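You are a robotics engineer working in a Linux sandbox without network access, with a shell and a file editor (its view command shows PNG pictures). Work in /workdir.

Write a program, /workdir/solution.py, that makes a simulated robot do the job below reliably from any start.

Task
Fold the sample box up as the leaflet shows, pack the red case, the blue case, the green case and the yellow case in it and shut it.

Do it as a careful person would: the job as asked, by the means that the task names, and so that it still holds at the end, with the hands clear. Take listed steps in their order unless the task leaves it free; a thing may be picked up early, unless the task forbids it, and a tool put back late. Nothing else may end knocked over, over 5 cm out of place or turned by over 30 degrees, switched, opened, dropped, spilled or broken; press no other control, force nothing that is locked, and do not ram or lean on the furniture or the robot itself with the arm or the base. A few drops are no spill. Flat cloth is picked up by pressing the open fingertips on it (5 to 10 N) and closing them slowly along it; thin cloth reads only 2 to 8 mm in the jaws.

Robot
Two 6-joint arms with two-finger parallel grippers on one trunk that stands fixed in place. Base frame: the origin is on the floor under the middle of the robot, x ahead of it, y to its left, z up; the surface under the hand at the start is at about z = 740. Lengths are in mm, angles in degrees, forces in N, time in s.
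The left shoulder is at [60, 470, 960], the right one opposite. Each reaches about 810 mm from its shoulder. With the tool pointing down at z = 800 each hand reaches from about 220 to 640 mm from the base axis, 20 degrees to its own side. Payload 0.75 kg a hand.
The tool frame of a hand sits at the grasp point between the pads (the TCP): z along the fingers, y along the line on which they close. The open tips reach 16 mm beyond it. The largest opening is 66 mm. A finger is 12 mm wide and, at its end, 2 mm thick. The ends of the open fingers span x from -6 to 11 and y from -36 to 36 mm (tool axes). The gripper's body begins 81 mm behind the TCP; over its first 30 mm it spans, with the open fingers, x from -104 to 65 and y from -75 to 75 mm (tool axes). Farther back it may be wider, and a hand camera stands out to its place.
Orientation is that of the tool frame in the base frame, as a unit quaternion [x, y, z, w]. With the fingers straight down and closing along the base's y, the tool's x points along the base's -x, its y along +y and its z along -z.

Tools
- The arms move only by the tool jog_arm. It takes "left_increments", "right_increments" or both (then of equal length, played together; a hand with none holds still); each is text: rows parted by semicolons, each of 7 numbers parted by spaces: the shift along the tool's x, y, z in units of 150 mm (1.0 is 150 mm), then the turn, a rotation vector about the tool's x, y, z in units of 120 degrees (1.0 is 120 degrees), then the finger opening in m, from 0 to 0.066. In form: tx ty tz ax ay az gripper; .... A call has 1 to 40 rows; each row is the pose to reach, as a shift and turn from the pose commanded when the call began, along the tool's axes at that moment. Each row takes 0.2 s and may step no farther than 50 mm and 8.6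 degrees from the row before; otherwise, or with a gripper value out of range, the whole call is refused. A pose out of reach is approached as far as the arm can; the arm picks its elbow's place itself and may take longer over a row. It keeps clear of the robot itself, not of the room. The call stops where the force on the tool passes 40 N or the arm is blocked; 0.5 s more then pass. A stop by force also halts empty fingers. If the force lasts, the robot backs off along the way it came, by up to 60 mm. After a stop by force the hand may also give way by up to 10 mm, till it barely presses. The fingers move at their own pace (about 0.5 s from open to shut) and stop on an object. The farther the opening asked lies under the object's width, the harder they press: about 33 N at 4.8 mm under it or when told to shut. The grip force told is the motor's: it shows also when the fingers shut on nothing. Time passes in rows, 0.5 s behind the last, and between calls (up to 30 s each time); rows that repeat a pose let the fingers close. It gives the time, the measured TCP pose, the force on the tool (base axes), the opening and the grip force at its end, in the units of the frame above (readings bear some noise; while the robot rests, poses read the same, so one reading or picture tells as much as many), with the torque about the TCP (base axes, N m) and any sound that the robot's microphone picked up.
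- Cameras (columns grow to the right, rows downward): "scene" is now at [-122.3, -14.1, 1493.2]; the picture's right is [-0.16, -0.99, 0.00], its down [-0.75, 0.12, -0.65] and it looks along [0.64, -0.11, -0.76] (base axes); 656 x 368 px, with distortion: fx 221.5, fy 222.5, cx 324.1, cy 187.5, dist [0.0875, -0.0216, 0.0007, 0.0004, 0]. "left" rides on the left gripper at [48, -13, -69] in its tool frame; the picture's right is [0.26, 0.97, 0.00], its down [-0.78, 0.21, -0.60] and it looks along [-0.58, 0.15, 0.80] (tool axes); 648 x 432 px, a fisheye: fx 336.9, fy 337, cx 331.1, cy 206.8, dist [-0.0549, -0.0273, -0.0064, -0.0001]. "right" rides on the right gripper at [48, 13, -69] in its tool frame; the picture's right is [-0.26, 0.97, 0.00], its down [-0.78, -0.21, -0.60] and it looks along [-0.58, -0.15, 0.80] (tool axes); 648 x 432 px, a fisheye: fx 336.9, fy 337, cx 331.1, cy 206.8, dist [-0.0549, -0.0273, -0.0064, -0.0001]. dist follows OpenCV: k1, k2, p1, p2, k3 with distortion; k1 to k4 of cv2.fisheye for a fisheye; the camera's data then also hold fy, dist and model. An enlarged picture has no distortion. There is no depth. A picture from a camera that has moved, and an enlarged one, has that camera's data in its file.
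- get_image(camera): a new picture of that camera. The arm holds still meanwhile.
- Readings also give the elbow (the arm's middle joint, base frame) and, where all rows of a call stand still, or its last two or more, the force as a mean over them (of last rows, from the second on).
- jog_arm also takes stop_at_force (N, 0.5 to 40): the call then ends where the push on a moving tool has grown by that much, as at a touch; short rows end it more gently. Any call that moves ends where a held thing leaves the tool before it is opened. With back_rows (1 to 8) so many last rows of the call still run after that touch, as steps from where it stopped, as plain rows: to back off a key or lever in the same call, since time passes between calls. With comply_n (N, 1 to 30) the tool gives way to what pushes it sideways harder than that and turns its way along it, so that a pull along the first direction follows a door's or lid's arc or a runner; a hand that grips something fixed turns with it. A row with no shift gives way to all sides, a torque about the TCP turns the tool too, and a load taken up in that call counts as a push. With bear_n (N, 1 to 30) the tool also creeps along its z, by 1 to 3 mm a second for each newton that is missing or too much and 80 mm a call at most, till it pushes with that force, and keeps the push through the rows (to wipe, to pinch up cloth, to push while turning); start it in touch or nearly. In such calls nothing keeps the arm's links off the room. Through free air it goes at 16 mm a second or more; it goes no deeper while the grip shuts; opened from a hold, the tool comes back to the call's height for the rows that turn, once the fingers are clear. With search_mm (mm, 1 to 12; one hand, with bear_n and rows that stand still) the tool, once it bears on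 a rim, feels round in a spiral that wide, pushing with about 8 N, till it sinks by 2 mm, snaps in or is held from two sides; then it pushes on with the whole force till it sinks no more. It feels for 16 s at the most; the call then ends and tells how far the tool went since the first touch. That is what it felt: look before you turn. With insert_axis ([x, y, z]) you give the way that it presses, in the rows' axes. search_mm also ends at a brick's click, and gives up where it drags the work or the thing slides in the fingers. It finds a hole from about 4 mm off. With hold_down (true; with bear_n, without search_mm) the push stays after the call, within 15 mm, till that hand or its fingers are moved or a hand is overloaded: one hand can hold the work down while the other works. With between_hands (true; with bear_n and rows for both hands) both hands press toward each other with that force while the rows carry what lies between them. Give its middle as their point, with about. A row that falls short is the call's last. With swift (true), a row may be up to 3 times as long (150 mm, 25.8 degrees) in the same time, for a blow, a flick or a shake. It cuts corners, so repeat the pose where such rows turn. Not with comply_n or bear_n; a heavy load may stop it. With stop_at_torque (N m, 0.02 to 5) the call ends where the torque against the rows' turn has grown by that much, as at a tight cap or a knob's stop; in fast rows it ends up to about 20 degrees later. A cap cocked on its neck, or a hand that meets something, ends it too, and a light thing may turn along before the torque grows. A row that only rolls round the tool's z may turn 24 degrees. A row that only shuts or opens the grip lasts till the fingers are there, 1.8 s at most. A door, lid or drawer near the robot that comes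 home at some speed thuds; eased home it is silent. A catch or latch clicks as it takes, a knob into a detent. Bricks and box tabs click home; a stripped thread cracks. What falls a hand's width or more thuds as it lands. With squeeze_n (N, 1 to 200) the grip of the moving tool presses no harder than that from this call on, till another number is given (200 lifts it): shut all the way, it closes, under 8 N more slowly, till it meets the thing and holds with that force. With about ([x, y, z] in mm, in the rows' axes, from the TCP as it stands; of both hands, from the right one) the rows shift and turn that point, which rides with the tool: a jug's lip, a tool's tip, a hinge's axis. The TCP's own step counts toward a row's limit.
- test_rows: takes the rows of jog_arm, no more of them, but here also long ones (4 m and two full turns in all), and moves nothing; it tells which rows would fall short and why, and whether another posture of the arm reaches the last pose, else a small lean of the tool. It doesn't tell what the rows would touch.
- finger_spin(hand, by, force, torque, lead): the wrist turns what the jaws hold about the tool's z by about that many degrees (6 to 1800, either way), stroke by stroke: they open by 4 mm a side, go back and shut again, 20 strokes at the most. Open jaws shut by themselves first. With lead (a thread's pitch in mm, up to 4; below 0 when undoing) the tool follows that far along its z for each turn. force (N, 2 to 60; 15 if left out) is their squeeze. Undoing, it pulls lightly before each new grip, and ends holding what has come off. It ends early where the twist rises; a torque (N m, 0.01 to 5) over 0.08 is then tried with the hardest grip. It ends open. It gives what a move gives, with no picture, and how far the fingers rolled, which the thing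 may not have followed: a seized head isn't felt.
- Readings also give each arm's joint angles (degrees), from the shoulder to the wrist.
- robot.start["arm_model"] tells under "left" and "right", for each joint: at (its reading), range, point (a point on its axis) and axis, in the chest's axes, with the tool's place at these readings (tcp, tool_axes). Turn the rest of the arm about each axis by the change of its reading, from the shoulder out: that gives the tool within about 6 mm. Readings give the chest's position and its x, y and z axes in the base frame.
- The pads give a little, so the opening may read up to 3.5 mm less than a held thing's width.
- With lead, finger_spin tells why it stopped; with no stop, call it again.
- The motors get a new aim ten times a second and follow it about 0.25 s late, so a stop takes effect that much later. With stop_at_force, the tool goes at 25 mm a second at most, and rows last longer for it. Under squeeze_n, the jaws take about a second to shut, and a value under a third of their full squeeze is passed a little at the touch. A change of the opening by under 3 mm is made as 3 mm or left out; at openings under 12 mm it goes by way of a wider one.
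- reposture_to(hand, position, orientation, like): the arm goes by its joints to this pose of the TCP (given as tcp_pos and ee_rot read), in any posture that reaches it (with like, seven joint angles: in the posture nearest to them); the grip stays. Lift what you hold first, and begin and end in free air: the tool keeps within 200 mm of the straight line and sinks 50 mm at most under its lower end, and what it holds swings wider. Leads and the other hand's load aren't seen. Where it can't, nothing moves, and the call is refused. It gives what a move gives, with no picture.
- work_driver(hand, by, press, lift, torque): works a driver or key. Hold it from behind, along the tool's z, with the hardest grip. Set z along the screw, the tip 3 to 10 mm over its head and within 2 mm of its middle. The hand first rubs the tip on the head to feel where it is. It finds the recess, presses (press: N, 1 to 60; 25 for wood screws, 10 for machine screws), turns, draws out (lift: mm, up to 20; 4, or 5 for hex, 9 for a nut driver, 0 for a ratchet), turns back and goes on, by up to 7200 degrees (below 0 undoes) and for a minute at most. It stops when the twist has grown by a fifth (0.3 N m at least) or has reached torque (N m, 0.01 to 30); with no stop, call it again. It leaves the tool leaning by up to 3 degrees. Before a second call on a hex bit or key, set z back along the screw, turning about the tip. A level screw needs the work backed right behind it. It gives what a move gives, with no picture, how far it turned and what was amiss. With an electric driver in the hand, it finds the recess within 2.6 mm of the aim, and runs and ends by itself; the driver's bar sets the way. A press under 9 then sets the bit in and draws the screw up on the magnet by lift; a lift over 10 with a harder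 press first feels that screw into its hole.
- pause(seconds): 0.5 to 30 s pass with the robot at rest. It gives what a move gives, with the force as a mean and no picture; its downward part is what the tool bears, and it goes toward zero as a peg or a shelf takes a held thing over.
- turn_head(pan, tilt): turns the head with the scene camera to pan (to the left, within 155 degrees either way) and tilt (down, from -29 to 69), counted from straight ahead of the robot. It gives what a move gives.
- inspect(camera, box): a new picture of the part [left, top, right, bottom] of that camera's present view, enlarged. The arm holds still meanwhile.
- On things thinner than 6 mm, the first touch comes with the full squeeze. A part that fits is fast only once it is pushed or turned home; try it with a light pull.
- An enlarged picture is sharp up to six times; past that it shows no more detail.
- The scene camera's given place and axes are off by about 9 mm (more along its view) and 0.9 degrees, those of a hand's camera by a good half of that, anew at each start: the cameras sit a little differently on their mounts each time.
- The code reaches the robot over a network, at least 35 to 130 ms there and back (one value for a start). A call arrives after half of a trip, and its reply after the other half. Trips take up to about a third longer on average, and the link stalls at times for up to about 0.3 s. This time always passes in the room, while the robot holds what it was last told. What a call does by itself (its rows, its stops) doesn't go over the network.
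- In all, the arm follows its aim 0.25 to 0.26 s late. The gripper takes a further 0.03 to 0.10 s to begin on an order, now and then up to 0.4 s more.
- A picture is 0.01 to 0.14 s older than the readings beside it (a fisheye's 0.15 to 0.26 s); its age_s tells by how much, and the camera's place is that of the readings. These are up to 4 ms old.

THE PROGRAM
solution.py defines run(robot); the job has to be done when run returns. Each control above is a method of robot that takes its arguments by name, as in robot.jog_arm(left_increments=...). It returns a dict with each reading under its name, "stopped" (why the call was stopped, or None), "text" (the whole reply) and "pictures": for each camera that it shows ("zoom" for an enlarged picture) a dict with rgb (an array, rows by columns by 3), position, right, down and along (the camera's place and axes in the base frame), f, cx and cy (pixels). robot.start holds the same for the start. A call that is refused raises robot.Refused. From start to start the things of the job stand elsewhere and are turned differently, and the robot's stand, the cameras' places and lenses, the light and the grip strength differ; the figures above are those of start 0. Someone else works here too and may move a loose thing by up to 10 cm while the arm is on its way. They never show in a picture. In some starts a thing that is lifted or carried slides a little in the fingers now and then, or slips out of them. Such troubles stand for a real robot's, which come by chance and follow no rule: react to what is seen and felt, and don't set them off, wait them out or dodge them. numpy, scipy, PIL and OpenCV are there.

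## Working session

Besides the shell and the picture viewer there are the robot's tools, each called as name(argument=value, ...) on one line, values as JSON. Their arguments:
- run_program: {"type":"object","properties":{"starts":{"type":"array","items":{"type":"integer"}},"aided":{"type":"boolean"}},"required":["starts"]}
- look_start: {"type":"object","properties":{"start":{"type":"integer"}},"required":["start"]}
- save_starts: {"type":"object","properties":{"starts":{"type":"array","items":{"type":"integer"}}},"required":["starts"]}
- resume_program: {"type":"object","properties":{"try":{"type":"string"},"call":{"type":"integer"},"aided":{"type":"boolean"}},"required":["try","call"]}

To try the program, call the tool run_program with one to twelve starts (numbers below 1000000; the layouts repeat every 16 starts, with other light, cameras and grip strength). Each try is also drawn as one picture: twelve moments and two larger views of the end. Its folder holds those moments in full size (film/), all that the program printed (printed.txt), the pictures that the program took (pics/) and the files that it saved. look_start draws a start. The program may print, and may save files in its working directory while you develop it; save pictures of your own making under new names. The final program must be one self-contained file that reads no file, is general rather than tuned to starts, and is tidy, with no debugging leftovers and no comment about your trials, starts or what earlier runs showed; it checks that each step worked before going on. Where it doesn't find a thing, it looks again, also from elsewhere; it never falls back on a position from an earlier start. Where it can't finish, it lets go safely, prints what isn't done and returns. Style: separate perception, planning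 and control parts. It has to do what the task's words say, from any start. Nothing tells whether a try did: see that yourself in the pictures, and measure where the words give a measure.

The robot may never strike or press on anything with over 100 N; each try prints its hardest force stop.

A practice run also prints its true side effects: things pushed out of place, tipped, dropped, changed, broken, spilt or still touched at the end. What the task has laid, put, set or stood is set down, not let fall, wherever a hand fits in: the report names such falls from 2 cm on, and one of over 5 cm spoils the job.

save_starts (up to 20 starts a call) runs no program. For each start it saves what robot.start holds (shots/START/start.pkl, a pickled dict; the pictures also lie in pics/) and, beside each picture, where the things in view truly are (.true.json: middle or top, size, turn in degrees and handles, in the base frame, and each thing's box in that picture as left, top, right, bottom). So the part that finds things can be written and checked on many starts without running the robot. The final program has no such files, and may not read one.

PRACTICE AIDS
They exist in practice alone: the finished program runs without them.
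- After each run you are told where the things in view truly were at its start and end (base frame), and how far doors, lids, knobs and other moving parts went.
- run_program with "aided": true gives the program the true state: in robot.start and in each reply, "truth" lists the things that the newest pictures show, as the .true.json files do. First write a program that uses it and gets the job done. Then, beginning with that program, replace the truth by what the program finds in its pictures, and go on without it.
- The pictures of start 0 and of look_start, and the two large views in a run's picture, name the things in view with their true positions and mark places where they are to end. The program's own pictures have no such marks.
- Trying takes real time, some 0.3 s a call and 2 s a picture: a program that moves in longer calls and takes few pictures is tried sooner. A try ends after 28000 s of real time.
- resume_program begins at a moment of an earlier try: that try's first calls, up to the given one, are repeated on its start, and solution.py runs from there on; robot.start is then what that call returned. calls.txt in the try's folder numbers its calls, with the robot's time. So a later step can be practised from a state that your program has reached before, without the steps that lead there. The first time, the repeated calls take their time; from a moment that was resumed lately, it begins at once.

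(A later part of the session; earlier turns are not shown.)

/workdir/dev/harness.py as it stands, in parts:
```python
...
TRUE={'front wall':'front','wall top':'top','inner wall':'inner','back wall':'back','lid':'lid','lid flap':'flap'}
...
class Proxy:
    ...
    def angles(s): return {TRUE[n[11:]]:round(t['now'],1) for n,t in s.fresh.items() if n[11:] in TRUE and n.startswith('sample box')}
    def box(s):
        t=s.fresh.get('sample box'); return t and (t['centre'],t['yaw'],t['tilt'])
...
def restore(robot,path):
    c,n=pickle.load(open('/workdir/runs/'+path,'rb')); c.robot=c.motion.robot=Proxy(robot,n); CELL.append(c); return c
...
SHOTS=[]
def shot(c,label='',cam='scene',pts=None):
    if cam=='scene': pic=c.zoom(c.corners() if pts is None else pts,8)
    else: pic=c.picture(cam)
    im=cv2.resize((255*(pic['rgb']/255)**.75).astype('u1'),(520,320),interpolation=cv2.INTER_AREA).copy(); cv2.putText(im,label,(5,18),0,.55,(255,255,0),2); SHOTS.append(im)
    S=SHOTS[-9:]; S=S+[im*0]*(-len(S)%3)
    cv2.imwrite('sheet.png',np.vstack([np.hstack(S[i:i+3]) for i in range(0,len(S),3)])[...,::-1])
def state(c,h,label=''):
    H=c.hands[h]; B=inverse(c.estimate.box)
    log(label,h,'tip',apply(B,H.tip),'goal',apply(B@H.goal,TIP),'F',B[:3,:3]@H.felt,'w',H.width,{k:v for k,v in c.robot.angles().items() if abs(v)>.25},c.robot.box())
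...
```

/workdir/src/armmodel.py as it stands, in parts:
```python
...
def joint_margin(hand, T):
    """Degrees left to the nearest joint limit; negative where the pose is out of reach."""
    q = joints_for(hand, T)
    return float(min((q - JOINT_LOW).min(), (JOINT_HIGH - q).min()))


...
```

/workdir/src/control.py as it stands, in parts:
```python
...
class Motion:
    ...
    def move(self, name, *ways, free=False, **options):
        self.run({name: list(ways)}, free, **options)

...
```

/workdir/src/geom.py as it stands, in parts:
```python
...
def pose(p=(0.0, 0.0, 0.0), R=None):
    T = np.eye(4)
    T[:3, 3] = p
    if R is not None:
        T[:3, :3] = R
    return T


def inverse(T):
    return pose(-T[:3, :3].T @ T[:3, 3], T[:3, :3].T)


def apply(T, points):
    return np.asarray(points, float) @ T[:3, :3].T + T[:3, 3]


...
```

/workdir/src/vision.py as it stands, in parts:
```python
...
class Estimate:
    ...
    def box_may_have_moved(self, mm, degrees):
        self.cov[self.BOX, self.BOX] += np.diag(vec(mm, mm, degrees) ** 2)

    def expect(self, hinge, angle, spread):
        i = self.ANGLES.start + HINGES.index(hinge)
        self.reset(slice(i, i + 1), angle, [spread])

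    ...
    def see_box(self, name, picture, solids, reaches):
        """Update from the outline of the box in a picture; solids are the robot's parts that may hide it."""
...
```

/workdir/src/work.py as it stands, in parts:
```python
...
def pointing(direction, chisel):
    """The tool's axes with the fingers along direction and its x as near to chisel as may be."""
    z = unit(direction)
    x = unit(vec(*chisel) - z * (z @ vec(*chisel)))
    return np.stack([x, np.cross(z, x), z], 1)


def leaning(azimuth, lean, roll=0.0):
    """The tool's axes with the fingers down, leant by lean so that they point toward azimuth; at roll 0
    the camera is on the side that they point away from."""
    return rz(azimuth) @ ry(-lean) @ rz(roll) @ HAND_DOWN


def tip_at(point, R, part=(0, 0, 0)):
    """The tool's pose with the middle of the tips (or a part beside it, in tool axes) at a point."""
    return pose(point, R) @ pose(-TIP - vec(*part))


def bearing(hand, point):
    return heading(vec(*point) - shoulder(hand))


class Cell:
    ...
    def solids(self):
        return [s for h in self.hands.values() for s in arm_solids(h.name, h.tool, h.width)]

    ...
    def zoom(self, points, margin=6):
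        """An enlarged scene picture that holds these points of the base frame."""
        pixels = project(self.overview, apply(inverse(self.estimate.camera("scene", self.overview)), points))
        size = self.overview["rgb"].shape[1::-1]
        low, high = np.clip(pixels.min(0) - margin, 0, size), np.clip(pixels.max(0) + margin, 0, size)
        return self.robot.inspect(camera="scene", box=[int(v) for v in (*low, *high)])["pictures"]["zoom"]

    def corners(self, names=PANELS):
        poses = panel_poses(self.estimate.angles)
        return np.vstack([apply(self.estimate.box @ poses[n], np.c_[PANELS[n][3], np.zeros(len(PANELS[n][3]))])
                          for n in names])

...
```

```bash
cd /workdir; cat $(ls -d runs/*/ | tail -1)out.txt
```

```text
TAU 4
down [142.8 -55.3   0.3] [-1.9 -2.2  5.2] 0.1 [335.0, -56.0]
in 4 [134.9 -54.7   0.3] [3.3 2.1 0.6] 0.1 [335.0, -56.0]
in 8 [134.6 -54.8   0.2] [ 6.7 -0.   0.2] 0.1 [335.0, -56.0]
in 12 [132.9 -56.2   0.1] [ 8.   0.7 -0.2] 0.1 [334.0, -56.0]
wait [132.9 -56.2   0.1] [ 8.   0.7 -0.2] 0.3 [334.0, -56.0]
up [132.1 -56.8   0.9] [ 5.2 -1.2 -1.8] 1.3 [334.0, -56.0]
back [141.4 -56.7   2.8] [-1.8 -2.1  0.8] 1.5 [334.0, -56.0]
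down [142.7 -55.3   0.4] [-1.6 -3.5  5.3] 1.5 [334.0, -56.0]
in 4 [134.  -54.5   0. ] [3.  2.4 0. ] 1.5 [334.0, -56.0]
in 8 [132.5 -54.3   0.1] [5.  2.2 0. ] 1.5 [334.0, -56.0]
in 12 [132.4 -54.6   0.1] [ 6.9  3.  -1. ] 1.5 [334.0, -56.0]
wait [132.4 -54.6   0.1] [ 6.9  3.  -1. ] 1.5 [333.0, -56.0]
up [130.5 -56.1   3.3] [ 5.5  1.4 -3.2] 5.6 [333.0, -56.0]
wait [130.5 -56.1   3.3] [ 5.5  1.4 -3.2] 6.7 [333.0, -56.0]
wait [130.5 -56.1   3.3] [ 5.5  1.4 -3.2] 7.6 [332.0, -56.0]
back [142.  -56.7   4.4] [-2.6 -3.5  0.5] 0.5 [332.0, -56.0]
TAU 10
down [143.7 -53.    0.6] [-0.5 -1.7  3. ] 0.5 [332.0, -56.0]
in 4 [133.8 -53.4   0.4] [ 3.6  3.1 -0.1] 0.5 [332.0, -56.0]
in 8 [130.8 -53.    0.3] [3.6 2.7 0.3] 0.5 [332.0, -56.0]
in 12 [130.8 -53.    0.4] [ 4.5 -0.9  4.7] 0.4 [332.0, -56.0]
wait [130.8 -53.    0.4] [ 4.5 -0.9  4.7] 0.4 [332.0, -56.0]
up [129.9 -53.6   3. ] [ 6.5  2.  -2.7] 3.9 [332.0, -56.0]
back [142.1 -56.9   3.6] [-1.8 -1.8  0.8] 1.2 [332.0, -56.0]
down [142.7 -55.    0.5] [ 1.1 -0.3  7. ] 1.2 [332.0, -56.0]
in 4 [133.7 -54.2   0.3] [ 3.4  2.7 -0.5] 1.2 [332.0, -56.0]
in 8 [131.  -53.9   0.2] [4.3 3.1 1.8] 1.2 [332.0, -56.0]
in 12 [130.4 -53.9   0.2] [ 2.  -1.6  5.8] 1.1 [332.0, -56.0]
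wait [130.4 -53.9   0.2] [ 2.  -1.6  5.8] 1.1 [332.0, -56.0]
up [129.5 -54.2   4. ] [ 7.   0.1 -2.5] 5.7 [332.0, -56.0]
wait [129.5 -54.2   4. ] [ 7.   0.1 -2.5] 7.1 [332.0, -56.0]
wait [129.5 -54.2   4. ] [ 7.   0.1 -2.5] 8.0 [332.0, -56.0]
back [142.1 -56.8   5.4] [-2.6 -1.7  0.7] 0.4 [332.0, -56.0]
TAU 16
down [142.5 -53.5   0.8] [-0.9 -1.1  2.7] 0.4 [332.0, -56.0]
in 4 [132.8 -53.7   0.5] [4.5 3.2 1.1] 0.4 [332.0, -56.0]
in 8 [129.4 -53.3   0.7] [ 0.8 -1.4  3. ] 0.1 [332.0, -56.0]
in 12 [129.3 -53.5   0.6] [ 3.3 -0.8  5. ] 0.1 [332.0, -56.0]
wait [129.3 -53.5   0.6] [ 3.3 -0.8  5. ] 0.1 [332.0, -56.0]
up [129.3 -53.5   1.4] [ 4.6 -0.5 -2.4] 1.2 [332.0, -56.0]
back [142.3 -55.6   3.9] [-2.  -1.7 -0.9] 1.5 [332.0, -56.0]
down [143.2 -53.7   0.7] [1.5 0.2 6.1] 1.5 [332.0, -56.0]
in 4 [134.8 -53.6   0.4] [3.7 0.8 1.6] 1.5 [332.0, -56.0]
in 8 [129.4 -52.7   1. ] [ 5.1  2.7 -1.9] 1.4 [331.0, -56.0]
in 12 [129.4 -52.6   1.1] [ 4.3 -0.3 -1.5] 1.5 [331.0, -56.0]
wait [129.4 -52.6   1.1] [ 4.3 -0.3 -1.5] 1.8 [331.0, -56.0]
up [128.6 -53.    4.9] [ 5.5  1.3 -3. ] 6.6 [331.0, -57.0]
wait [128.6 -53.    4.9] [ 5.5  1.3 -3. ] 7.9 [331.0, -57.0]
wait [128.6 -53.    4.9] [ 5.5  1.3 -3. ] 8.7 [331.0, -57.0]
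back [142.3 -56.3   6.3] [-2.1 -2.1  1.9] 0.2 [331.0, -57.0]
CHECKPOINT end call 91
```

```bash
cd /workdir; cat > solution.py <<'EOF'
import sys; sys.path.insert(0,'/workdir/dev')
from harness import *
@guarded
def run(robot):
    c=restore(robot,'014_start10/cp_hold.pkl'); m=c.motion; B=c.estimate.box; RB=B[:3,:3]
    P=lambda *a: apply(B,a)
    v=-45; pts=c.corners(['side+','floor','front ear+'])
    shot(c,'above',pts=pts)
    def st(l): 
        H=c.hands['right']; print(l,apply(inverse(B)@H.tool,TIP+part),RB.T@H.felt,c.robot.angles().get('side+'),c.robot.box()[0][:2])
    tau=8
    R=RB@pointing((-sin(tau),0,-cos(tau)),(0,-1,0))
    s=np.sign((RB.T@R)[0,1]); part=(0,s*33,0)
    T=lambda u,z: tip_at(P(u,v,z+2.2*sin(tau)),R,part)
    A=lambda a,r=43.5,dz=0: T(91.5+r*cos(a),r*sin(a)+dz)
    m.move('right',Way(T(141,40),66,pace=40),Way(T(141,6),rest=1),free=True)
    N=8
    m.move('right',Way(T(141,0),pace=4),Way(T(141,0),force=(0,0,-5),rest=1),Way(T(135,0),force=RB@vec(-N,0,-6),pace=3,rest=2),Way(T(135,3),force=RB@vec(-N,0,0),rest=2)); st('up')
    m.move('right',Way(T(141,3),pace=4)); st('back')
    m.move('right',Way(T(141,0),force=(0,0,-5),rest=1),Way(T(135,0),force=RB@vec(-N,0,-6),pace=3,rest=2),Way(T(135,4),force=RB@vec(-N,0,0),rest=5)); st('up')
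    for a in (10,15,20,30,40):
        m.move('right',Way(A(a),force=RB@vec(-6,0,0),pace=3)); st(a)
    m.move('right',Way(A(40,58),pace=4)); st('off')
    m.move('right',Way(T(141,3)),Way(T(133,3),pace=3),Way(A(20,40,-6),pace=3),Way(A(40,36,-6),pace=3),Way(A(60,30),pace=3)); st(60)
    for top,dwell in ((90,0),(90,0),(90,20),(110,0),(130,0)):
        m.move('right',*[Way(A(a,32),pace=5) for a in np.linspace(60,top,4)]); st('top %d'%top)
        if dwell: c.robot.pause(seconds=dwell); st('dwell')
        m.move('right',*[Way(A(a,32),pace=5) for a in np.linspace(top,30,5)]); st('   set')
    shot(c,'off',pts=pts)
    m.move('right',Way(T(135,30)),Way(T(125,90)),free=True)
EOF
```

```text
(no output)
```

resume_program(try="014_start10", call=39, aided=true)

```text
start 10: the program ran to its end; ended at 136 s after 25 calls; force stops 0; side effects: flat box is still touched; picture: runs/018_start10/film.png
truly, at the start (base frame, mm): sample box middle [357.0, -25.0, 741.0], turned -8.0 degrees; red case middle [339.0, -344.0, 749.0], turned -161.0 degrees; sample box inside top [357.0, -24.0, 743.0], turned -8.0 degrees; blue case middle [377.0, -268.0, 749.0], turned 156.0 degrees; green case middle [276.0, 315.0, 749.0], turned 180.0 degrees; yellow case middle [474.0, 343.0, 749.0], turned -114.0 degrees; sample box inner wall middle [337.0, -174.0, 741.0], turned to 0.0 degrees (shut 90.0, open 0.0); sample box wall top middle [340.0, -149.0, 741.0], turned to -0.0 degrees (shut 90.0, open 0.0); sample box front wall middle [343.0, -124.0, 741.0], turned to -0.0 degrees (shut 90.0, open 0.0); sample box right front ear middle [456.0, -141.0, 741.0], turned to -0.0 degrees (shut 90.0, open 0.0); sample box lid middle [383.0, 166.0, 741.0],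 turned to 0.0 degrees (shut 90.0, open 0.0); sample box left front ear middle [230.0, -111.0, 741.0], turned to -0.0 degrees (shut 90.0, open 0.0); sample box right side middle [470.0, -41.0, 741.0], turned to 0.0 degrees (shut 90.0, open 0.0); sample box lid flap middle [395.0, 255.0, 741.0], turned to 0.0 degrees (shut 90.0, open 0.0); sample box left lid wing middle [280.0, 183.0, 741.0], turned to 0.0 degrees (shut 90.0, open 0.0); sample box back wall middle [370.0, 73.0, 741.0], turned to -0.0 degrees (shut 90.0, open 0.0)
truly, at the end (base frame, mm): sample box middle [334.0, -56.0, 741.0], turned -12.0 degrees; red case middle [339.0, -344.0, 749.0], turned -161.0 degrees; sample box inside top [334.0, -55.0, 743.0], turned -12.0 degrees; blue case middle [377.0, -268.0, 749.0], turned 156.0 degrees; green case middle [276.0, 315.0, 749.0], turned 180.0 degrees; yellow case middle [474.0, 343.0, 749.0], turned -114.0 degrees; sample box back wall middle [354.0, 41.0, 741.0], turned to 0.1 degrees (shut 90.0, open 0.0); sample box right side middle [446.0, -79.0, 742.0], turned to 0.1 degrees (shut 90.0, open 0.0); sample box right back ear middle [465.0, 17.0, 742.0], turned to 0.1 degrees (shut 90.0, open 0.0); sample box right front ear middle [425.0, -179.0, 742.0], turned to 0.0 degrees (shut 90.0, open 0.0); sample box front wall middle [314.0, -154.0, 742.0], turned to 0.0 degrees (shut 90.0, open 0.0); sample box left side middle [222.0, -33.0, 742.0], turned to 0.1 degrees (shut 90.0, open 0.0); sample box left back ear middle [242.0, 63.0, 742.0], turned to 0.1 degrees (shut 90.0, open 0.0); sample box wall top middle [309.0, -179.0, 742.0], turned to -0.0 degrees (shut 90.0, open 0.0); sample box lid middle [373.0, 133.0, 742.0], turned to -0.1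 degrees (shut 90.0, open 0.0); sample box inner wall middle [304.0, -204.0, 742.0], turned to -0.0 degrees (shut 90.0, open 0.0)
truly, parts that move: sample box inner wall turns from 90 (shut) to 0 (open) degrees: 0 at the start, 0 to 0 on the way, -0 at the end; sample box wall top turns from 90 (shut) to 0 (open) degrees: -0 at the start, -0 to -0 on the way, -0 at the end; sample box front wall turns from 90 (shut) to 0 (open) degrees: -0 at the start, -0 to -0 on the way, 0 at the end; sample box right front ear turns from 90 (shut) to 0 (open) degrees: -0 at the start, -0 to -0 on the way, 0 at the end; sample box lid turns from 90 (shut) to 0 (open) degrees: 0 at the start, -0.1 to 0 on the way, -0.1 at the end; sample box left front ear turns from 90 (shut) to 0 (open) degrees: -0 at the start, -0 to -0 on the way, 0 at the end; sample box right side turns from 90 (shut) to 0 (open) degrees: 0 at the start, 0 to 8.6 on the way, 0.1 at the end; sample box lid flap turns from 90 (shut) to 0 (open) degrees: 0 at the start, 0 to 0 on the way, -0 at the end
```

```bash
cd /workdir; cat $(ls -d runs/*/ | tail -1)out.txt
```

```text
up [133.9 -45.1   4.5] [ 8.1  4.4 -2.9] 5.4 [335.0, -56.0]
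back [140.1 -46.6   2.6] [-2.3 -2.8  0.6] 1.3 [335.0, -56.0]
up [133.2 -45.7   4.7] [ 8.7  2.8 -4.2] 7.1 [335.0, -56.0]
10 [133.  -45.9   6.1] [ 6.5  3.5 -3.3] 8.6 [335.0, -56.0]
15 [130.  -46.   11.2] [ 2.4  2.1 -1.8] 0.1 [334.0, -56.0]
20 [125.8 -43.8  15.4] [ 2.3  2.1 -1.3] 0.1 [334.0, -56.0]
30 [117.  -39.3  21.8] [ 2.2  3.2 -0.8] 0.1 [334.0, -56.0]
40 [113.6 -40.1  28.4] [ 2.6  3.  -1. ] 0.1 [334.0, -56.0]
off [136.4 -46.7  37.1] [-2.6 -2.   0.2] 0.1 [334.0, -56.0]
60 [107.3 -43.5  28.7] [ 2.2  2.7 -0.9] 0.1 [334.0, -56.0]
top 90 [ 92.6 -44.   33.7] [ 2.4  3.2 -1.5] 0.1 [334.0, -56.0]
   set [119.2 -46.6  15.8] [-3.3 -2.6  0.4] 0.1 [334.0, -56.0]
top 90 [ 92.6 -43.9  34.3] [ 1.5  3.1 -1. ] 0.1 [334.0, -56.0]
   set [119.1 -46.1  16.1] [-1.7 -2.9  0.9] 0.1 [334.0, -56.0]
top 90 [ 92.2 -43.7  34.2] [ 2.2  3.2 -0.5] 0.1 [334.0, -56.0]
dwell [ 92.2 -43.7  34.2] [ 2.2  3.2 -0.5] 0.1 [334.0, -56.0]
   set [119.1 -45.5  16. ] [-1.2 -2.4  0.2] 0.1 [334.0, -56.0]
top 110 [ 86.3 -45.4  33.3] [ 5.3  5.4 -0.5] 0.1 [334.0, -56.0]
   set [119.2 -46.1  15.5] [-2.2 -2.8  0.8] 0.1 [334.0, -56.0]
top 130 [ 84.5 -45.6  32.1] [ 8.9  7.3 -0.6] 0.1 [334.0, -56.0]
   set [119.4 -45.4  16.1] [-2.6 -2.2  0.7] 0.1 [334.0, -56.0]
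CHECKPOINT end call 64
```

```bash
cd /workdir; cat > solution.py <<'EOF'
import sys; sys.path.insert(0,'/workdir/dev')
from harness import *
@guarded
def run(robot):
    c=restore(robot,'014_start10/cp_hold.pkl'); m=c.motion; B=c.estimate.box; RB=B[:3,:3]
    P=lambda *a: apply(B,a)
    v=-45; pts=c.corners(['side+','floor','front ear+'])
    shot(c,'above',pts=pts)
    def st(l): 
        H=c.hands['right']; print(l,apply(inverse(B)@H.tool,TIP+part),RB.T@H.felt,c.robot.angles().get('side+'),c.robot.box()[0][:2],H.width,m.reply['right_grasp_force'])
    side=20
    Rt=lambda tau: RB@ry(tau)@rx(side)@pointing((0,0,-1),(0,-1,0))
    R=Rt(8); s=np.sign((RB.T@R)[0,1]); part=vec(-5.15,s*33,0)
    print(R[:,2],joint_margin('right',tip_at(P(135,v,0),Rt(35),part)))
    T=lambda u,z,tau=8: tip_at(P(u,v,z+2.2*sin(tau)),Rt(tau),part)
    if (R@vec(1,0,0))[2]<0: part[0]*=-1
    A=lambda a,r=43.5,dz=0,tau=8: T(91.5+r*cos(a),r*sin(a)+dz,tau)
    m.move('right',Way(T(141,40),66,pace=40),Way(T(141,6),rest=1),free=True)
    N=8
    m.move('right',Way(T(141,0),pace=4),Way(T(141,0),force=(0,0,-5),rest=1),Way(T(135,0),force=RB@vec(-N,0,-6),pace=3,rest=2),Way(T(135,2),force=RB@vec(-N,0,0),rest=2)); st('up')
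    m.move('right',Way(T(141,3),pace=4)); st('back')
    m.move('right',Way(T(141,0),force=(0,0,-5),rest=1),Way(T(135,0),force=RB@vec(-N,0,-6),pace=3,rest=2),Way(T(135,3),force=RB@vec(-N,0,0),rest=5)); st('up')
    for tau in (15,22,29,35):
        m.move('right',Way(T(135,2,tau),force=RB@vec(-N,0,0),pace=5,rest=1)); st(tau)
    for u in (133,130,126,122,118):
        m.move('right',Way(T(u,3,tau),force=RB@vec(-6,0,0),pace=5,rest=1)); st(u)
    shot(c,'in',pts=pts); shot(c,'in','right')
    m.move('right',Way(A(30,30,0,20),pace=3),Way(A(60,30),pace=3)); st(60)
    for top,dwell in ((90,0),(90,0),(90,20),(110,0)):
        m.move('right',*[Way(A(a,32),pace=5) for a in np.linspace(60,top,4)]); st('top %d'%top)
        if dwell: c.robot.pause(seconds=dwell); st('dwell')
        m.move('right',*[Way(A(a,32),pace=5) for a in np.linspace(top,30,5)]); st('   set')
    shot(c,'off',pts=pts)
    m.move('right',Way(T(135,30)),Way(T(125,90)),free=True)
EOF
```

```text
(no output)
```

resume_program(try="014_start10", call=39, aided=true)

```text
start 10: the program ran to its end; ended at 133 s after 28 calls; force stops 0; side effects: flat box is still touched; picture: runs/019_start10/film.png
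truly, at the start (base frame, mm): sample box middle [357.0, -25.0, 741.0], turned -8.0 degrees; red case middle [339.0, -344.0, 749.0], turned -161.0 degrees; sample box inside top [357.0, -24.0, 743.0], turned -8.0 degrees; blue case middle [377.0, -268.0, 749.0], turned 156.0 degrees; green case middle [276.0, 315.0, 749.0], turned 180.0 degrees; yellow case middle [474.0, 343.0, 749.0], turned -114.0 degrees; sample box inner wall middle [337.0, -174.0, 741.0], turned to 0.0 degrees (shut 90.0, open 0.0); sample box wall top middle [340.0, -149.0, 741.0], turned to -0.0 degrees (shut 90.0, open 0.0); sample box front wall middle [343.0, -124.0, 741.0], turned to -0.0 degrees (shut 90.0, open 0.0); sample box right front ear middle [456.0, -141.0, 741.0], turned to -0.0 degrees (shut 90.0, open 0.0); sample box lid middle [383.0, 166.0, 741.0], turned to 0.0 degrees (shut 90.0, open 0.0); sample box left front ear middle [230.0, -111.0, 741.0], turned to -0.0 degrees (shut 90.0, open 0.0); sample box right side middle [470.0, -41.0, 741.0], turned to 0.0 degrees (shut 90.0, open 0.0); sample box lid flap middle [395.0, 255.0, 741.0], turned to 0.0 degrees (shut 90.0, open 0.0); sample box left lid wing middle [280.0, 183.0, 741.0], turned to 0.0 degrees (shut 90.0, open 0.0); sample box back wall middle [370.0, 73.0, 741.0], turned to -0.0 degrees (shut 90.0, open 0.0)
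truly, at the end (base frame, mm): sample box middle [331.0, -57.0, 741.0], turned -13.0 degrees; red case middle [339.0, -344.0, 749.0], turned -161.0 degrees; sample box inside top [332.0, -55.0, 743.0], turned -13.0 degrees; blue case middle [377.0, -268.0, 749.0], turned 156.0 degrees; green case middle [276.0, 315.0, 749.0], turned 180.0 degrees; yellow case middle [474.0, 343.0, 749.0], turned -114.0 degrees; sample box back wall middle [353.0, 40.0, 741.0], turned to 0.1 degrees (shut 90.0, open 0.0); sample box right side middle [443.0, -82.0, 742.0], turned to 0.9 degrees (shut 90.0, open 0.0); sample box right back ear middle [464.0, 14.0, 742.0], turned to 0.1 degrees (shut 90.0, open 0.0); sample box right front ear middle [420.0, -181.0, 742.0], turned to 0.0 degrees (shut 90.0, open 0.0); sample box front wall middle [309.0, -154.0, 742.0], turned to 0.0 degrees (shut 90.0, open 0.0); sample box left side middle [220.0, -31.0, 742.0], turned to 0.1 degrees (shut 90.0, open 0.0); sample box left back ear middle [242.0, 65.0, 742.0], turned to 0.1 degrees (shut 90.0, open 0.0); sample box wall top middle [304.0, -179.0, 742.0], turned to -0.0 degrees (shut 90.0, open 0.0); sample box lid middle [374.0, 132.0, 742.0], turned to -0.1 degrees (shut 90.0, open 0.0); sample box inner wall middle [298.0, -204.0, 742.0], turned to -0.0 degrees (shut 90.0, open 0.0)
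truly, parts that move: sample box inner wall turns from 90 (shut) to 0 (open) degrees: 0 at the start, 0 to 0 on the way, -0 at the end; sample box wall top turns from 90 (shut) to 0 (open) degrees: -0 at the start, -0 to -0 on the way, -0 at the end; sample box front wall turns from 90 (shut) to 0 (open) degrees: -0 at the start, -0 to -0 on the way, 0 at the end; sample box right front ear turns from 90 (shut) to 0 (open) degrees: -0 at the start, -0 to -0 on the way, 0 at the end; sample box lid turns from 90 (shut) to 0 (open) degrees: 0 at the start, -0.1 to 0 on the way, -0.1 at the end; sample box left front ear turns from 90 (shut) to 0 (open) degrees: -0 at the start, -0 to -0 on the way, 0 at the end; sample box right side turns from 90 (shut) to 0 (open) degrees: 0 at the start, 0 to 7.8 on the way, 0.9 at the end; sample box lid flap turns from 90 (shut) to 0 (open) degrees: 0 at the start, 0 to 0 on the way, -0 at the end
```

```bash
cd /workdir; cat $(ls -d runs/*/ | tail -1)out.txt
```

```text
[-0.1  0.4 -0.9] 10.88
up [133.5 -45.5   2.8] [ 7.4  2.4 -2.7] 3.1 [335.0, -56.0] 66.0 0.0
back [141.  -45.5   3.5] [-2.2 -2.   0.7] 1.3 [335.0, -56.0] 66.0 0.1
up [132.8 -46.5   3.4] [ 9.2  0.2 -2.1] 5.1 [335.0, -56.0] 66.0 0.0
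15 [132.4 -46.8   2.2] [ 4.1 -1.8  0.3] 3.1 [334.0, -56.0] 66.0 0.5
22 [132.4 -46.7   2.4] [ 3.  -2.  -1.4] 3.4 [334.0, -56.0] 66.0 0.1
29 [132.2 -46.7   2.7] [ 2.6 -1.8 -0.6] 3.6 [334.0, -56.0] 66.0 0.3
35 [131.9 -46.5   2.3] [ 1.6 -3.2 -0.5] 3.3 [334.0, -56.0] 66.0 0.0
133 [132.1 -46.6   3.1] [ 6.7  3.2 -2.7] 4.6 [334.0, -56.0] 66.0 0.5
130 [131.7 -46.8   4.6] [ 7.9  1.8 -2.2] 6.3 [334.0, -56.0] 66.0 0.5
126 [130.9 -47.6   5.5] [ 8.5  2.2 -3.2] 7.6 [333.0, -56.0] 66.0 0.3
122 [129.5 -48.8   5.6] [ 7.3  0.1 -2.7] 7.8 [332.0, -57.0] 66.0 0.1
118 [128.7 -49.8   5.9] [11.4  1.6 -2.7] 7.8 [332.0, -57.0] 66.0 0.2
60 [108.1 -44.1  27.3] [ 1.8  2.3 -1.2] 0.8 [331.0, -57.0] 66.0 0.1
top 90 [ 92.6 -43.7  33.3] [ 2.   2.2 -1.1] 0.8 [331.0, -57.0] 66.0 0.0
   set [119.4 -44.7  17.1] [-1.4 -1.1  1.7] 0.8 [331.0, -57.0] 66.0 0.1
top 90 [ 92.4 -43.6  34.4] [ 1.2  1.9 -1.4] 0.8 [331.0, -57.0] 66.0 0.0
   set [119.6 -44.9  17.5] [-1.5 -2.3  1.3] 0.8 [331.0, -57.0] 66.0 0.1
top 90 [ 93.1 -44.   33. ] [ 1.6  1.6 -0.9] 0.8 [331.0, -57.0] 66.0 0.1
dwell [ 93.1 -44.   33. ] [ 1.6  1.6 -0.9] 0.8 [331.0, -57.0] 66.0 0.1
   set [119.3 -45.   16.7] [-2.  -1.7  1.6] 0.9 [331.0, -57.0] 66.0 0.0
top 110 [ 81.7 -43.5  32.5] [ 1.4  1.9 -1.9] 0.9 [331.0, -57.0] 66.0 0.0
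   set [119.7 -45.1  17. ] [-1.5 -1.4  0.7] 0.9 [331.0, -57.0] 66.0 0.0
CHECKPOINT end call 67
```

```bash
cd /workdir; ls runs/019_start10/pics | tail; python3 -c "
import cv2,glob
f=sorted(glob.glob('runs/019_start10/pics/*right.png'))[-1]; print(f)
im=cv2.imread(f); im=(255*(im/255)**.6).astype('u1')
cv2.imwrite('m1.png',cv2.resize(im[80:300,120:340],None,fx=4,fy=4,interpolation=cv2.INTER_CUBIC))"
```

```text
054_zoom.json
054_zoom.png
071_zoom.json
071_zoom.png
072_right.json
072_right.png
087_zoom.json
087_zoom.png
runs/019_start10/pics/072_right.png
```

View /workdir/m1.png

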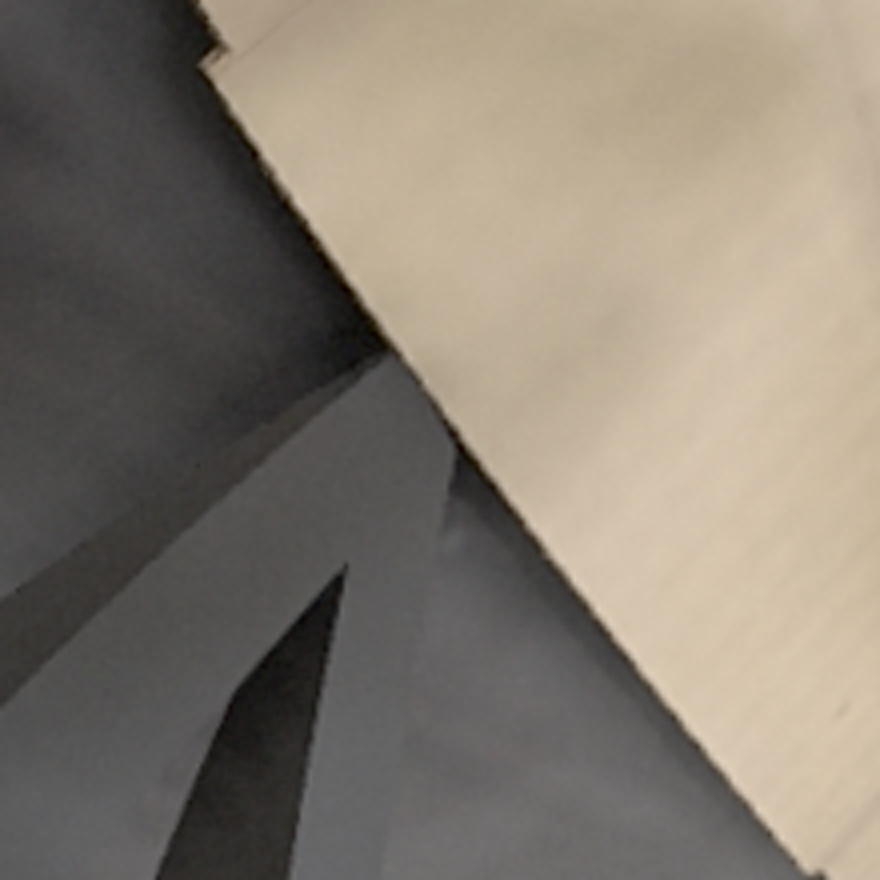

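```bash
cd /workdir; cat > solution.py <<'EOF'
import sys; sys.path.insert(0,'/workdir/dev')
from harness import *
@guarded
def run(robot):
    c=restore(robot,'014_start10/cp_hold.pkl'); m=c.motion; B=c.estimate.box; RB=B[:3,:3]
    P=lambda *a: apply(B,a)
    m.move('left',Way(m.hands['left'].goal,force=(0,0,-36),rest=1)); state(c,'left','hold')
    v=-35; pts=c.corners(['side+','floor','front ear+'])
    shot(c,'above',pts=pts)
    def st(l): 
        H=c.hands['right']; print(l,apply(inverse(B)@H.tool,TIP+part),RB.T@H.felt,c.robot.angles().get('side+'),c.robot.box()[0][:2],H.width)
    Rt=lambda tau: RB@ry(tau)@pointing((0,0,-1),(0,-1,0))
    R=Rt(8); s=np.sign((RB.T@R)[0,1]); part=vec(0,s*33,0)
    T=lambda u,z,tau=8: tip_at(P(u,v,z+2.2*sin(tau)),Rt(tau),part)
    A=lambda a,r=43.5,dz=0,tau=8: T(91.5+r*cos(a),r*sin(a)+dz,tau)
    m.move('right',Way(T(141,40),66,pace=40),Way(T(141,6),rest=1),free=True)
    for N in (16,22,28):
        m.move('right',Way(T(141,0),pace=4),Way(T(141,0),force=(0,0,-4),rest=1),Way(T(134,0),force=RB@vec(-N,0,-8),pace=3,rest=2)); st('in')
        m.move('right',*[Way(A(a,42.5),force=RB@vec(-N*cos(a),0,2-N*sin(a)),pace=4) for a in (0,8,16,24)]); st('up')
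        m.move('right',Way(A(24,53),pace=4),Way(T(141,6))); st('back')
        if c.robot.angles().get('side+')>3.5: break
    m.move('right',Way(T(141,0),pace=4),Way(T(141,0),force=(0,0,-2),rest=1),Way(T(134,0),force=RB@vec(-4,0,-2),pace=3,rest=1)); st('in')
    for a in (10,20,30,45):
        m.move('right',Way(A(a,42-a*.2,-4),force=RB@vec(-3,0,0),pace=3)); st(a)
    m.move('right',Way(A(60,30),pace=3)); st(60)
    for top,dwell in ((90,0),(90,0),(90,20),(110,0)):
        m.move('right',*[Way(A(a,32),pace=5) for a in np.linspace(60,top,4)]); st('top %d'%top)
        if dwell: c.robot.pause(seconds=dwell); st('dwell')
        m.move('right',*[Way(A(a,32),pace=5) for a in np.linspace(top,30,5)]); st('   set')
    shot(c,'off',pts=pts)
    m.move('right',Way(T(135,30)),Way(T(125,90)),free=True)
EOF
```

```text
(no output)
```

resume_program(try="014_start10", call=39, aided=true)

```text
start 10: the program ran to its end; ended at 133 s after 26 calls; force stops 0; side effects: flat box is still touched; picture: runs/020_start10/film.png
truly, at the start (base frame, mm): sample box middle [357.0, -25.0, 741.0], turned -8.0 degrees; red case middle [339.0, -344.0, 749.0], turned -161.0 degrees; sample box inside top [357.0, -24.0, 743.0], turned -8.0 degrees; blue case middle [377.0, -268.0, 749.0], turned 156.0 degrees; green case middle [276.0, 315.0, 749.0], turned 180.0 degrees; yellow case middle [474.0, 343.0, 749.0], turned -114.0 degrees; sample box inner wall middle [337.0, -174.0, 741.0], turned to 0.0 degrees (shut 90.0, open 0.0); sample box wall top middle [340.0, -149.0, 741.0], turned to -0.0 degrees (shut 90.0, open 0.0); sample box front wall middle [343.0, -124.0, 741.0], turned to -0.0 degrees (shut 90.0, open 0.0); sample box right front ear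 middle [456.0, -141.0, 741.0], turned to -0.0 degrees (shut 90.0, open 0.0); sample box lid middle [383.0, 166.0, 741.0], turned to 0.0 degrees (shut 90.0, open 0.0); sample box left front ear middle [230.0, -111.0, 741.0], turned to -0.0 degrees (shut 90.0, open 0.0); sample box right side middle [470.0, -41.0, 741.0], turned to 0.0 degrees (shut 90.0, open 0.0); sample box lid flap middle [395.0, 255.0, 741.0], turned to 0.0 degrees (shut 90.0, open 0.0); sample box left lid wing middle [280.0, 183.0, 741.0], turned to 0.0 degrees (shut 90.0, open 0.0); sample box back wall middle [370.0, 73.0, 741.0], turned to -0.0 degrees (shut 90.0, open 0.0)
truly, at the end (base frame, mm): sample box middle [329.0, -54.0, 741.0], turned -13.0 degrees; red case middle [339.0, -344.0, 749.0], turned -161.0 degrees; sample box inside top [330.0, -53.0, 743.0], turned -13.0 degrees; blue case middle [377.0, -268.0, 749.0], turned 156.0 degrees; green case middle [276.0, 315.0, 749.0], turned 180.0 degrees; yellow case middle [474.0, 343.0, 749.0], turned -114.0 degrees; sample box back wall middle [352.0, 42.0, 741.0], turned to 0.2 degrees (shut 90.0, open 0.0); sample box right side middle [440.0, -80.0, 744.0], turned to 6.7 degrees (shut 90.0, open 0.0); sample box right back ear middle [462.0, 16.0, 744.0], turned to 0.1 degrees (shut 90.0, open 0.0); sample box right front ear middle [417.0, -179.0, 744.0], turned to 0.0 degrees (shut 90.0, open 0.0); sample box front wall middle [307.0, -151.0, 742.0], turned to 0.0 degrees (shut 90.0, open 0.0); sample box left side middle [218.0, -29.0, 742.0], turned to 0.1 degrees (shut 90.0, open 0.0); sample box left back ear middle [241.0, 67.0, 742.0], turned to 0.1 degrees (shut 90.0, open 0.0); sample box wall top middle [301.0,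 -176.0, 742.0], turned to -0.0 degrees (shut 90.0, open 0.0); sample box lid middle [373.0, 134.0, 742.0], turned to -0.1 degrees (shut 90.0, open 0.0); sample box inner wall middle [295.0, -201.0, 742.0], turned to -0.0 degrees (shut 90.0, open 0.0)
truly, parts that move: sample box inner wall turns from 90 (shut) to 0 (open) degrees: 0 at the start, 0 to 0 on the way, -0 at the end; sample box wall top turns from 90 (shut) to 0 (open) degrees: -0 at the start, -0 to -0 on the way, -0 at the end; sample box front wall turns from 90 (shut) to 0 (open) degrees: -0 at the start, -0 to -0 on the way, 0 at the end; sample box right front ear turns from 90 (shut) to 0 (open) degrees: -0 at the start, -0 to -0 on the way, 0 at the end; sample box lid turns from 90 (shut) to 0 (open) degrees: 0 at the start, -0.1 to 0 on the way, -0.1 at the end; sample box left front ear turns from 90 (shut) to 0 (open) degrees: -0 at the start, -0 to -0 on the way, 0 at the end; sample box right side turns from 90 (shut) to 0 (open) degrees: 0 at the start, 0 to 21 on the way, 6.7 at the end; sample box lid flap turns from 90 (shut) to 0 (open) degrees: 0 at the start, 0 to 0 on the way, -0 at the end
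```

```bash
cd /workdir; cat $(ls -d runs/*/ | tail -1)out.txt
```

```text
hold left tip [24.8 23.2  4.7] goal [25.  25.   2.8] F [ 4.  -6.7 26.2] w 39.8 {} ([335.0, -56.0, 741.0], -11.0, 0)
in [132.3 -35.8   0.2] [13.8  5.5 -0.2] 0.1 [334.0, -56.0] 66.0
up [ 91.8 -20.5  12.9] [ 0.7  1.1 -1.2] 0.9 [333.0, -55.0] 66.0
back [141.4 -37.1   6.5] [-2.6 -2.9  1.3] 0.9 [333.0, -55.0] 66.0
in [129.3 -34.5   0.2] [16.4  3.8 -1.2] 1.0 [331.0, -55.0] 66.0
up [125.3 -35.4  15.2] [15.   4.6 -2.1] 21.0 [330.0, -55.0] 66.0
back [142.4 -35.9   7.1] [-2.1 -2.1  0.2] 5.3 [329.0, -55.0] 66.0
in [127.6 -31.3   0.2] [ 3.9  2.5 -0.9] 5.3 [329.0, -55.0] 66.0
10 [127.6 -31.7   5. ] [ 2.7  4.  -2.1] 7.7 [329.0, -55.0] 66.0
20 [122.  -31.   10.4] [ 2.5  3.  -1.9] 6.8 [329.0, -55.0] 66.0
30 [116.9 -30.1  16. ] [ 2.9  2.9 -1.5] 6.8 [329.0, -55.0] 66.0
45 [109.4 -30.6  20.6] [ 2.1  2.3 -0.3] 6.8 [329.0, -55.0] 66.0
60 [107.6 -31.9  28.4] [ 2.   3.3 -1.4] 6.8 [329.0, -55.0] 66.0
top 90 [ 94.7 -34.3  33.7] [ 3.1  1.7 -0.9] 6.7 [329.0, -55.0] 66.0
   set [119.7 -35.8  15.4] [-2.1 -2.8  1.1] 6.7 [329.0, -55.0] 66.0
top 90 [ 93.9 -34.2  33.7] [ 3.9  1.9 -1.1] 6.7 [329.0, -55.0] 66.0
   set [119.  -35.4  15.8] [-2.1 -2.4  0.1] 6.7 [329.0, -55.0] 66.0
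top 90 [ 93.7 -33.6  33.3] [ 2.8  2.2 -1.1] 6.7 [329.0, -55.0] 66.0
dwell [ 93.7 -33.6  33.3] [ 2.8  2.2 -1.1] 6.7 [329.0, -55.0] 66.0
   set [120.2 -34.   15.7] [-0.1  0.6  0.1] 6.7 [329.0, -54.0] 66.0
top 110 [ 83.9 -34.7  32.2] [ 3.3  2.3 -1.4] 6.7 [329.0, -54.0] 66.0
   set [119.  -35.4  15.8] [-2.2 -2.6  0.5] 6.7 [329.0, -54.0] 66.0
CHECKPOINT end call 65
```

```bash
cd /workdir; cat >> dev/harness.py <<'EOF'
def sync(c,label='',show=False):
    """box pose from the scene camera, hinge angles from the truth"""
    est=c.estimate
    pic=c.zoom(c.corners(),10)
    for n,t in c.robot.truth.items():
        if n[11:] in TRUE and n.startswith('sample box'): est.expect(TRUE[n[11:]],t['now'],0.05)
    est.box_may_have_moved(8,3)
    r=est.see_box('scene',pic,c.solids(),(24,16,10,6,4,3,3))
    print('sync',label,int(r[0]),r[1],est.x[est.BOX],c.robot.box(),{k:round(float(v)) for k,v in est.angles.items() if abs(v)>.6})
    if show: keep(pic,label)
    return est.box
def keep(pic,label):
    im=cv2.resize((255*(pic['rgb']/255)**.75).astype('u1'),(520,320),interpolation=cv2.INTER_AREA).copy(); cv2.putText(im,label,(5,18),0,.55,(255,255,0),2); SHOTS.append(im)
    S=SHOTS[-9:]; S=S+[im*0]*(-len(S)%3)
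    cv2.imwrite('sheet.png',np.vstack([np.hstack(S[i:i+3]) for i in range(0,len(S),3)])[...,::-1])
EOF
cat > solution.py <<'EOF'
import sys; sys.path.insert(0,'/workdir/dev')
from harness import *
@guarded
def run(robot):
    c=restore(robot,'020_start10/cp_end.pkl'); m=c.motion
    B=sync(c); RB=B[:3,:3]
    P=lambda *a: apply(B,a)
    g=m.hands['left'].goal
    m.move('left',Way(g),Way(pose(10*UP)@g))
    p=P(5,45,CARD); R=leaning(bearing('left',p),35,0)
    m.move('left',Way(tip_at(p+10*UP,R),25),Way(tip_at(p,R),pace=4),Way(tip_at(p,R),force=(0,0,-30),rest=2)); state(c,'left','hold')
    v=-40; pts=c.corners(['side+','floor','front ear+'])
    shot(c,'above',pts=pts)
    def st(l): 
        H=c.hands['right']; print(l,apply(inverse(B)@H.tool,TIP+part),RB.T@H.felt,c.robot.angles().get('side+'),c.robot.box()[0][:2],H.width)
    Rt=lambda tau: RB@ry(tau)@rx(15)@pointing((0,0,-1),(0,-1,0))
    R=Rt(8); s=np.sign((RB.T@R)[0,1]); part=vec(0,s*33,0)
    T=lambda u,z,tau=8: tip_at(P(u,v,z+2.2*sin(tau)+1.3),Rt(tau),part)
    A=lambda a,r=43.5,dz=0,tau=8: T(91.5+r*cos(a),r*sin(a)+dz,tau)
    m.move('right',Way(T(141,40,25),66,pace=40),Way(T(141,6,25),rest=1),free=True)
    m.move('right',Way(T(141,0,25),pace=4),Way(T(141,0,25),force=(0,0,-1),rest=1),Way(T(134,0,25),force=RB@vec(-4,0,-1),pace=3,rest=1)); st('in')
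    for u,z in ((131,2),(127,5),(122,10),(116,16)):
        m.move('right',Way(T(u,z,25),force=RB@vec(-6,0,1),pace=3)); st(u)
    m.move('right',Way(A(60,30),pace=3)); st(60)
    for top,dwell in ((90,0),(90,0),(90,20),(120,0),(150,0),(170,0),(185,0)):
        m.move('right',*[Way(A(a,34),pace=5) for a in np.linspace(60,top,6)]); st('top %d'%top)
        if top>160: shot(c,str(top),pts=pts)
        if dwell: c.robot.pause(seconds=dwell); st('dwell')
        m.move('right',*[Way(A(a,34),pace=6) for a in np.linspace(top,30,7)]); st('   set')
    shot(c,'off',pts=pts)
    m.move('right',Way(T(135,30)),Way(T(125,90)),free=True)
EOF
```

```text
(no output)
```

resume_program(try="020_start10", call=65, aided=true)

```text
start 10: the program ran to its end; ended at 214 s after 30 calls; force stops 0; side effects: flat box is still touched; picture: runs/021_start10/film.png
truly, at the start (base frame, mm): sample box middle [357.0, -25.0, 741.0], turned -8.0 degrees; red case middle [339.0, -344.0, 749.0], turned -161.0 degrees; sample box inside top [357.0, -24.0, 743.0], turned -8.0 degrees; blue case middle [377.0, -268.0, 749.0], turned 156.0 degrees; green case middle [276.0, 315.0, 749.0], turned 180.0 degrees; yellow case middle [474.0, 343.0, 749.0], turned -114.0 degrees; sample box inner wall middle [337.0, -174.0, 741.0], turned to 0.0 degrees (shut 90.0, open 0.0); sample box wall top middle [340.0, -149.0, 741.0], turned to -0.0 degrees (shut 90.0, open 0.0); sample box front wall middle [343.0, -124.0, 741.0], turned to -0.0 degrees (shut 90.0, open 0.0); sample box right front ear middle [456.0, -141.0, 741.0], turned to -0.0 degrees (shut 90.0, open 0.0); sample box lid middle [383.0, 166.0, 741.0], turned to 0.0 degrees (shut 90.0, open 0.0); sample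 box left front ear middle [230.0, -111.0, 741.0], turned to -0.0 degrees (shut 90.0, open 0.0); sample box right side middle [470.0, -41.0, 741.0], turned to 0.0 degrees (shut 90.0, open 0.0); sample box lid flap middle [395.0, 255.0, 741.0], turned to 0.0 degrees (shut 90.0, open 0.0); sample box left lid wing middle [280.0, 183.0, 741.0], turned to 0.0 degrees (shut 90.0, open 0.0); sample box back wall middle [370.0, 73.0, 741.0], turned to -0.0 degrees (shut 90.0, open 0.0)
truly, at the end (base frame, mm): sample box middle [326.0, -56.0, 741.0], turned -15.0 degrees; red case middle [339.0, -344.0, 749.0], turned -161.0 degrees; sample box inside top [327.0, -54.0, 743.0], turned -15.0 degrees; blue case middle [376.0, -269.0, 749.0], turned 159.0 degrees; green case middle [276.0, 315.0, 749.0], turned 180.0 degrees; yellow case middle [474.0, 343.0, 749.0], turned -114.0 degrees; sample box back wall middle [352.0, 40.0, 741.0], turned to 0.2 degrees (shut 90.0, open 0.0); sample box right side middle [435.0, -85.0, 748.0], turned to 17.9 degrees (shut 90.0, open 0.0); sample box right back ear middle [460.0, 10.0, 748.0], turned to 0.1 degrees (shut 90.0, open 0.0); sample box right front ear middle [409.0, -183.0, 748.0], turned to -0.0 degrees (shut 90.0, open 0.0); sample box left back ear middle [241.0, 68.0, 742.0], turned to 0.2 degrees (shut 90.0, open 0.0); sample box left side middle [216.0, -27.0, 742.0], turned to 0.1 degrees (shut 90.0, open 0.0); sample box lid middle [376.0, 131.0, 742.0], turned to -0.2 degrees (shut 90.0, open 0.0); sample box front wall middle [301.0, -152.0, 742.0], turned to -0.0 degrees (shut 90.0, open 0.0); sample box wall top middle [294.0, -177.0, 742.0], turned to -0.0 degrees (shut 90.0, open 0.0); sample box right lid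 wing middle [477.0, 107.0, 742.0], turned to 0.0 degrees (shut 90.0, open 0.0)
truly, parts that move: sample box inner wall turns from 90 (shut) to 0 (open) degrees: 0 at the start, 0 to 0 on the way, -0 at the end; sample box wall top turns from 90 (shut) to 0 (open) degrees: -0 at the start, -0 to -0 on the way, -0 at the end; sample box front wall turns from 90 (shut) to 0 (open) degrees: -0 at the start, -0 to -0 on the way, -0 at the end; sample box right front ear turns from 90 (shut) to 0 (open) degrees: -0 at the start, -0 to -0 on the way, -0 at the end; sample box lid turns from 90 (shut) to 0 (open) degrees: 0 at the start, -0.2 to 0 on the way, -0.2 at the end; sample box left front ear turns from 90 (shut) to 0 (open) degrees: -0 at the start, -0 to -0 on the way, 0 at the end; sample box right side turns from 90 (shut) to 0 (open) degrees: 0 at the start, 0 to 45.8 on the way, 17.9 at the end; sample box lid flap turns from 90 (shut) to 0 (open) degrees: 0 at the start, 0 to 0 on the way, -0 at the end
```

```bash
cd /workdir; cat $(ls -d runs/*/ | tail -1)out.txt
```

```text
sync  203 214 [333.9 -53.1 -13. ] ([329.0, -54.0, 741.0], -13.0, 0) {'side+': 7}
hold left tip [ 5.9 43.3  5.1] goal [ 5.  45.   2.8] F [ 1.8 -1.1 20.7] w 25.2 {'side+': 6.7} ([331.0, -55.0, 741.0], -13.0, 0)
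in [134.2 -37.3   5.1] [ 5.6  3.8 -2.3] 9.4 [330.0, -55.0] 66.0
131 [132.8 -38.    9.3] [ 8.6  2.8 -2.9] 14.7 [330.0, -55.0] 66.0
127 [131.8 -39.   10.1] [ 8.5  2.7 -3.6] 16.0 [329.0, -56.0] 66.0
122 [128.1 -41.8  14.1] [ 9.   2.3 -4.5] 21.3 [327.0, -56.0] 66.0
116 [123.4 -42.9  21.5] [ 8.5  2.3 -3.2] 31.8 [326.0, -56.0] 66.0
60 [117.5 -43.1  30. ] [ 5.8  3.2 -3.7] 45.8 [326.0, -56.0] 66.0
top 90 [ 91.7 -37.2  38.8] [ 2.3  2.5 -0.4] 18.6 [326.0, -56.0] 66.0
   set [119.5 -40.9  16.6] [-1.3 -2.3  1.6] 18.2 [326.0, -56.0] 66.0
top 90 [ 91.5 -37.4  38.8] [ 2.2  2.2 -2.5] 17.9 [326.0, -56.0] 66.0
   set [120.3 -40.4  18.4] [-1.2 -1.8  0.3] 17.9 [326.0, -56.0] 66.0
top 90 [ 92.2 -37.6  38.3] [ 1.3  1.9 -1.1] 17.9 [326.0, -56.0] 66.0
dwell [ 92.2 -37.6  38.3] [ 1.3  1.9 -1.1] 17.9 [326.0, -56.0] 66.0
   set [119.8 -40.4  17.1] [-2.2 -1.4  0.5] 17.9 [326.0, -56.0] 66.0
top 120 [ 75.1 -37.9  33.5] [ 1.   1.9 -0.4] 17.9 [326.0, -56.0] 66.0
   set [120.1 -40.7  17.2] [-1.4 -2.3  1.6] 17.9 [326.0, -56.0] 66.0
top 150 [ 62.3 -38.6  19.2] [ 0.8 -0.   0.5] 17.9 [326.0, -56.0] 66.0
   set [119.6 -41.   17.3] [-1.1 -2.1  1.1] 17.9 [326.0, -56.0] 66.0
top 170 [ 58.  -38.5   8.6] [ 0.6  1.2 -0.4] 17.9 [326.0, -56.0] 66.0
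   set [119.9 -41.   18. ] [-0.6 -0.5  1.3] 17.9 [326.0, -56.0] 66.0
top 185 [ 59.1 -37.9   3.9] [-0.6 -5.3 10.1] 17.9 [326.0, -56.0] 65.8
   set [119.7 -41.4  17.2] [-2.5 -1.4  0.9] 17.9 [326.0, -56.0] 66.0
CHECKPOINT end call 95
```

```bash
cd /workdir; python3 - <<'EOF'
s=open('solution.py').read()
s=s.replace("020_start10","021_start10")
a=s.index("    m.move('right',Way(T(141,40,25)"); b=s.index("    for top,dwell")
s=s[:a]+"""    m.move('right',Way(T(141,40),66,pace=40),Way(T(141,3),rest=1)); st('down')
    for u,z in ((133,3),(128,5),(122,9),(116,14),(108,20)):
        m.move('right',Way(T(u,z),force=RB@vec(-4,0,0),pace=3)); st(u)
"""+s[b:]
s=s.replace("A(a,34)","A(a,30 if a<100 else 35)")
open('solution.py','w').write(s)
EOF
```

```text
(no output)
```

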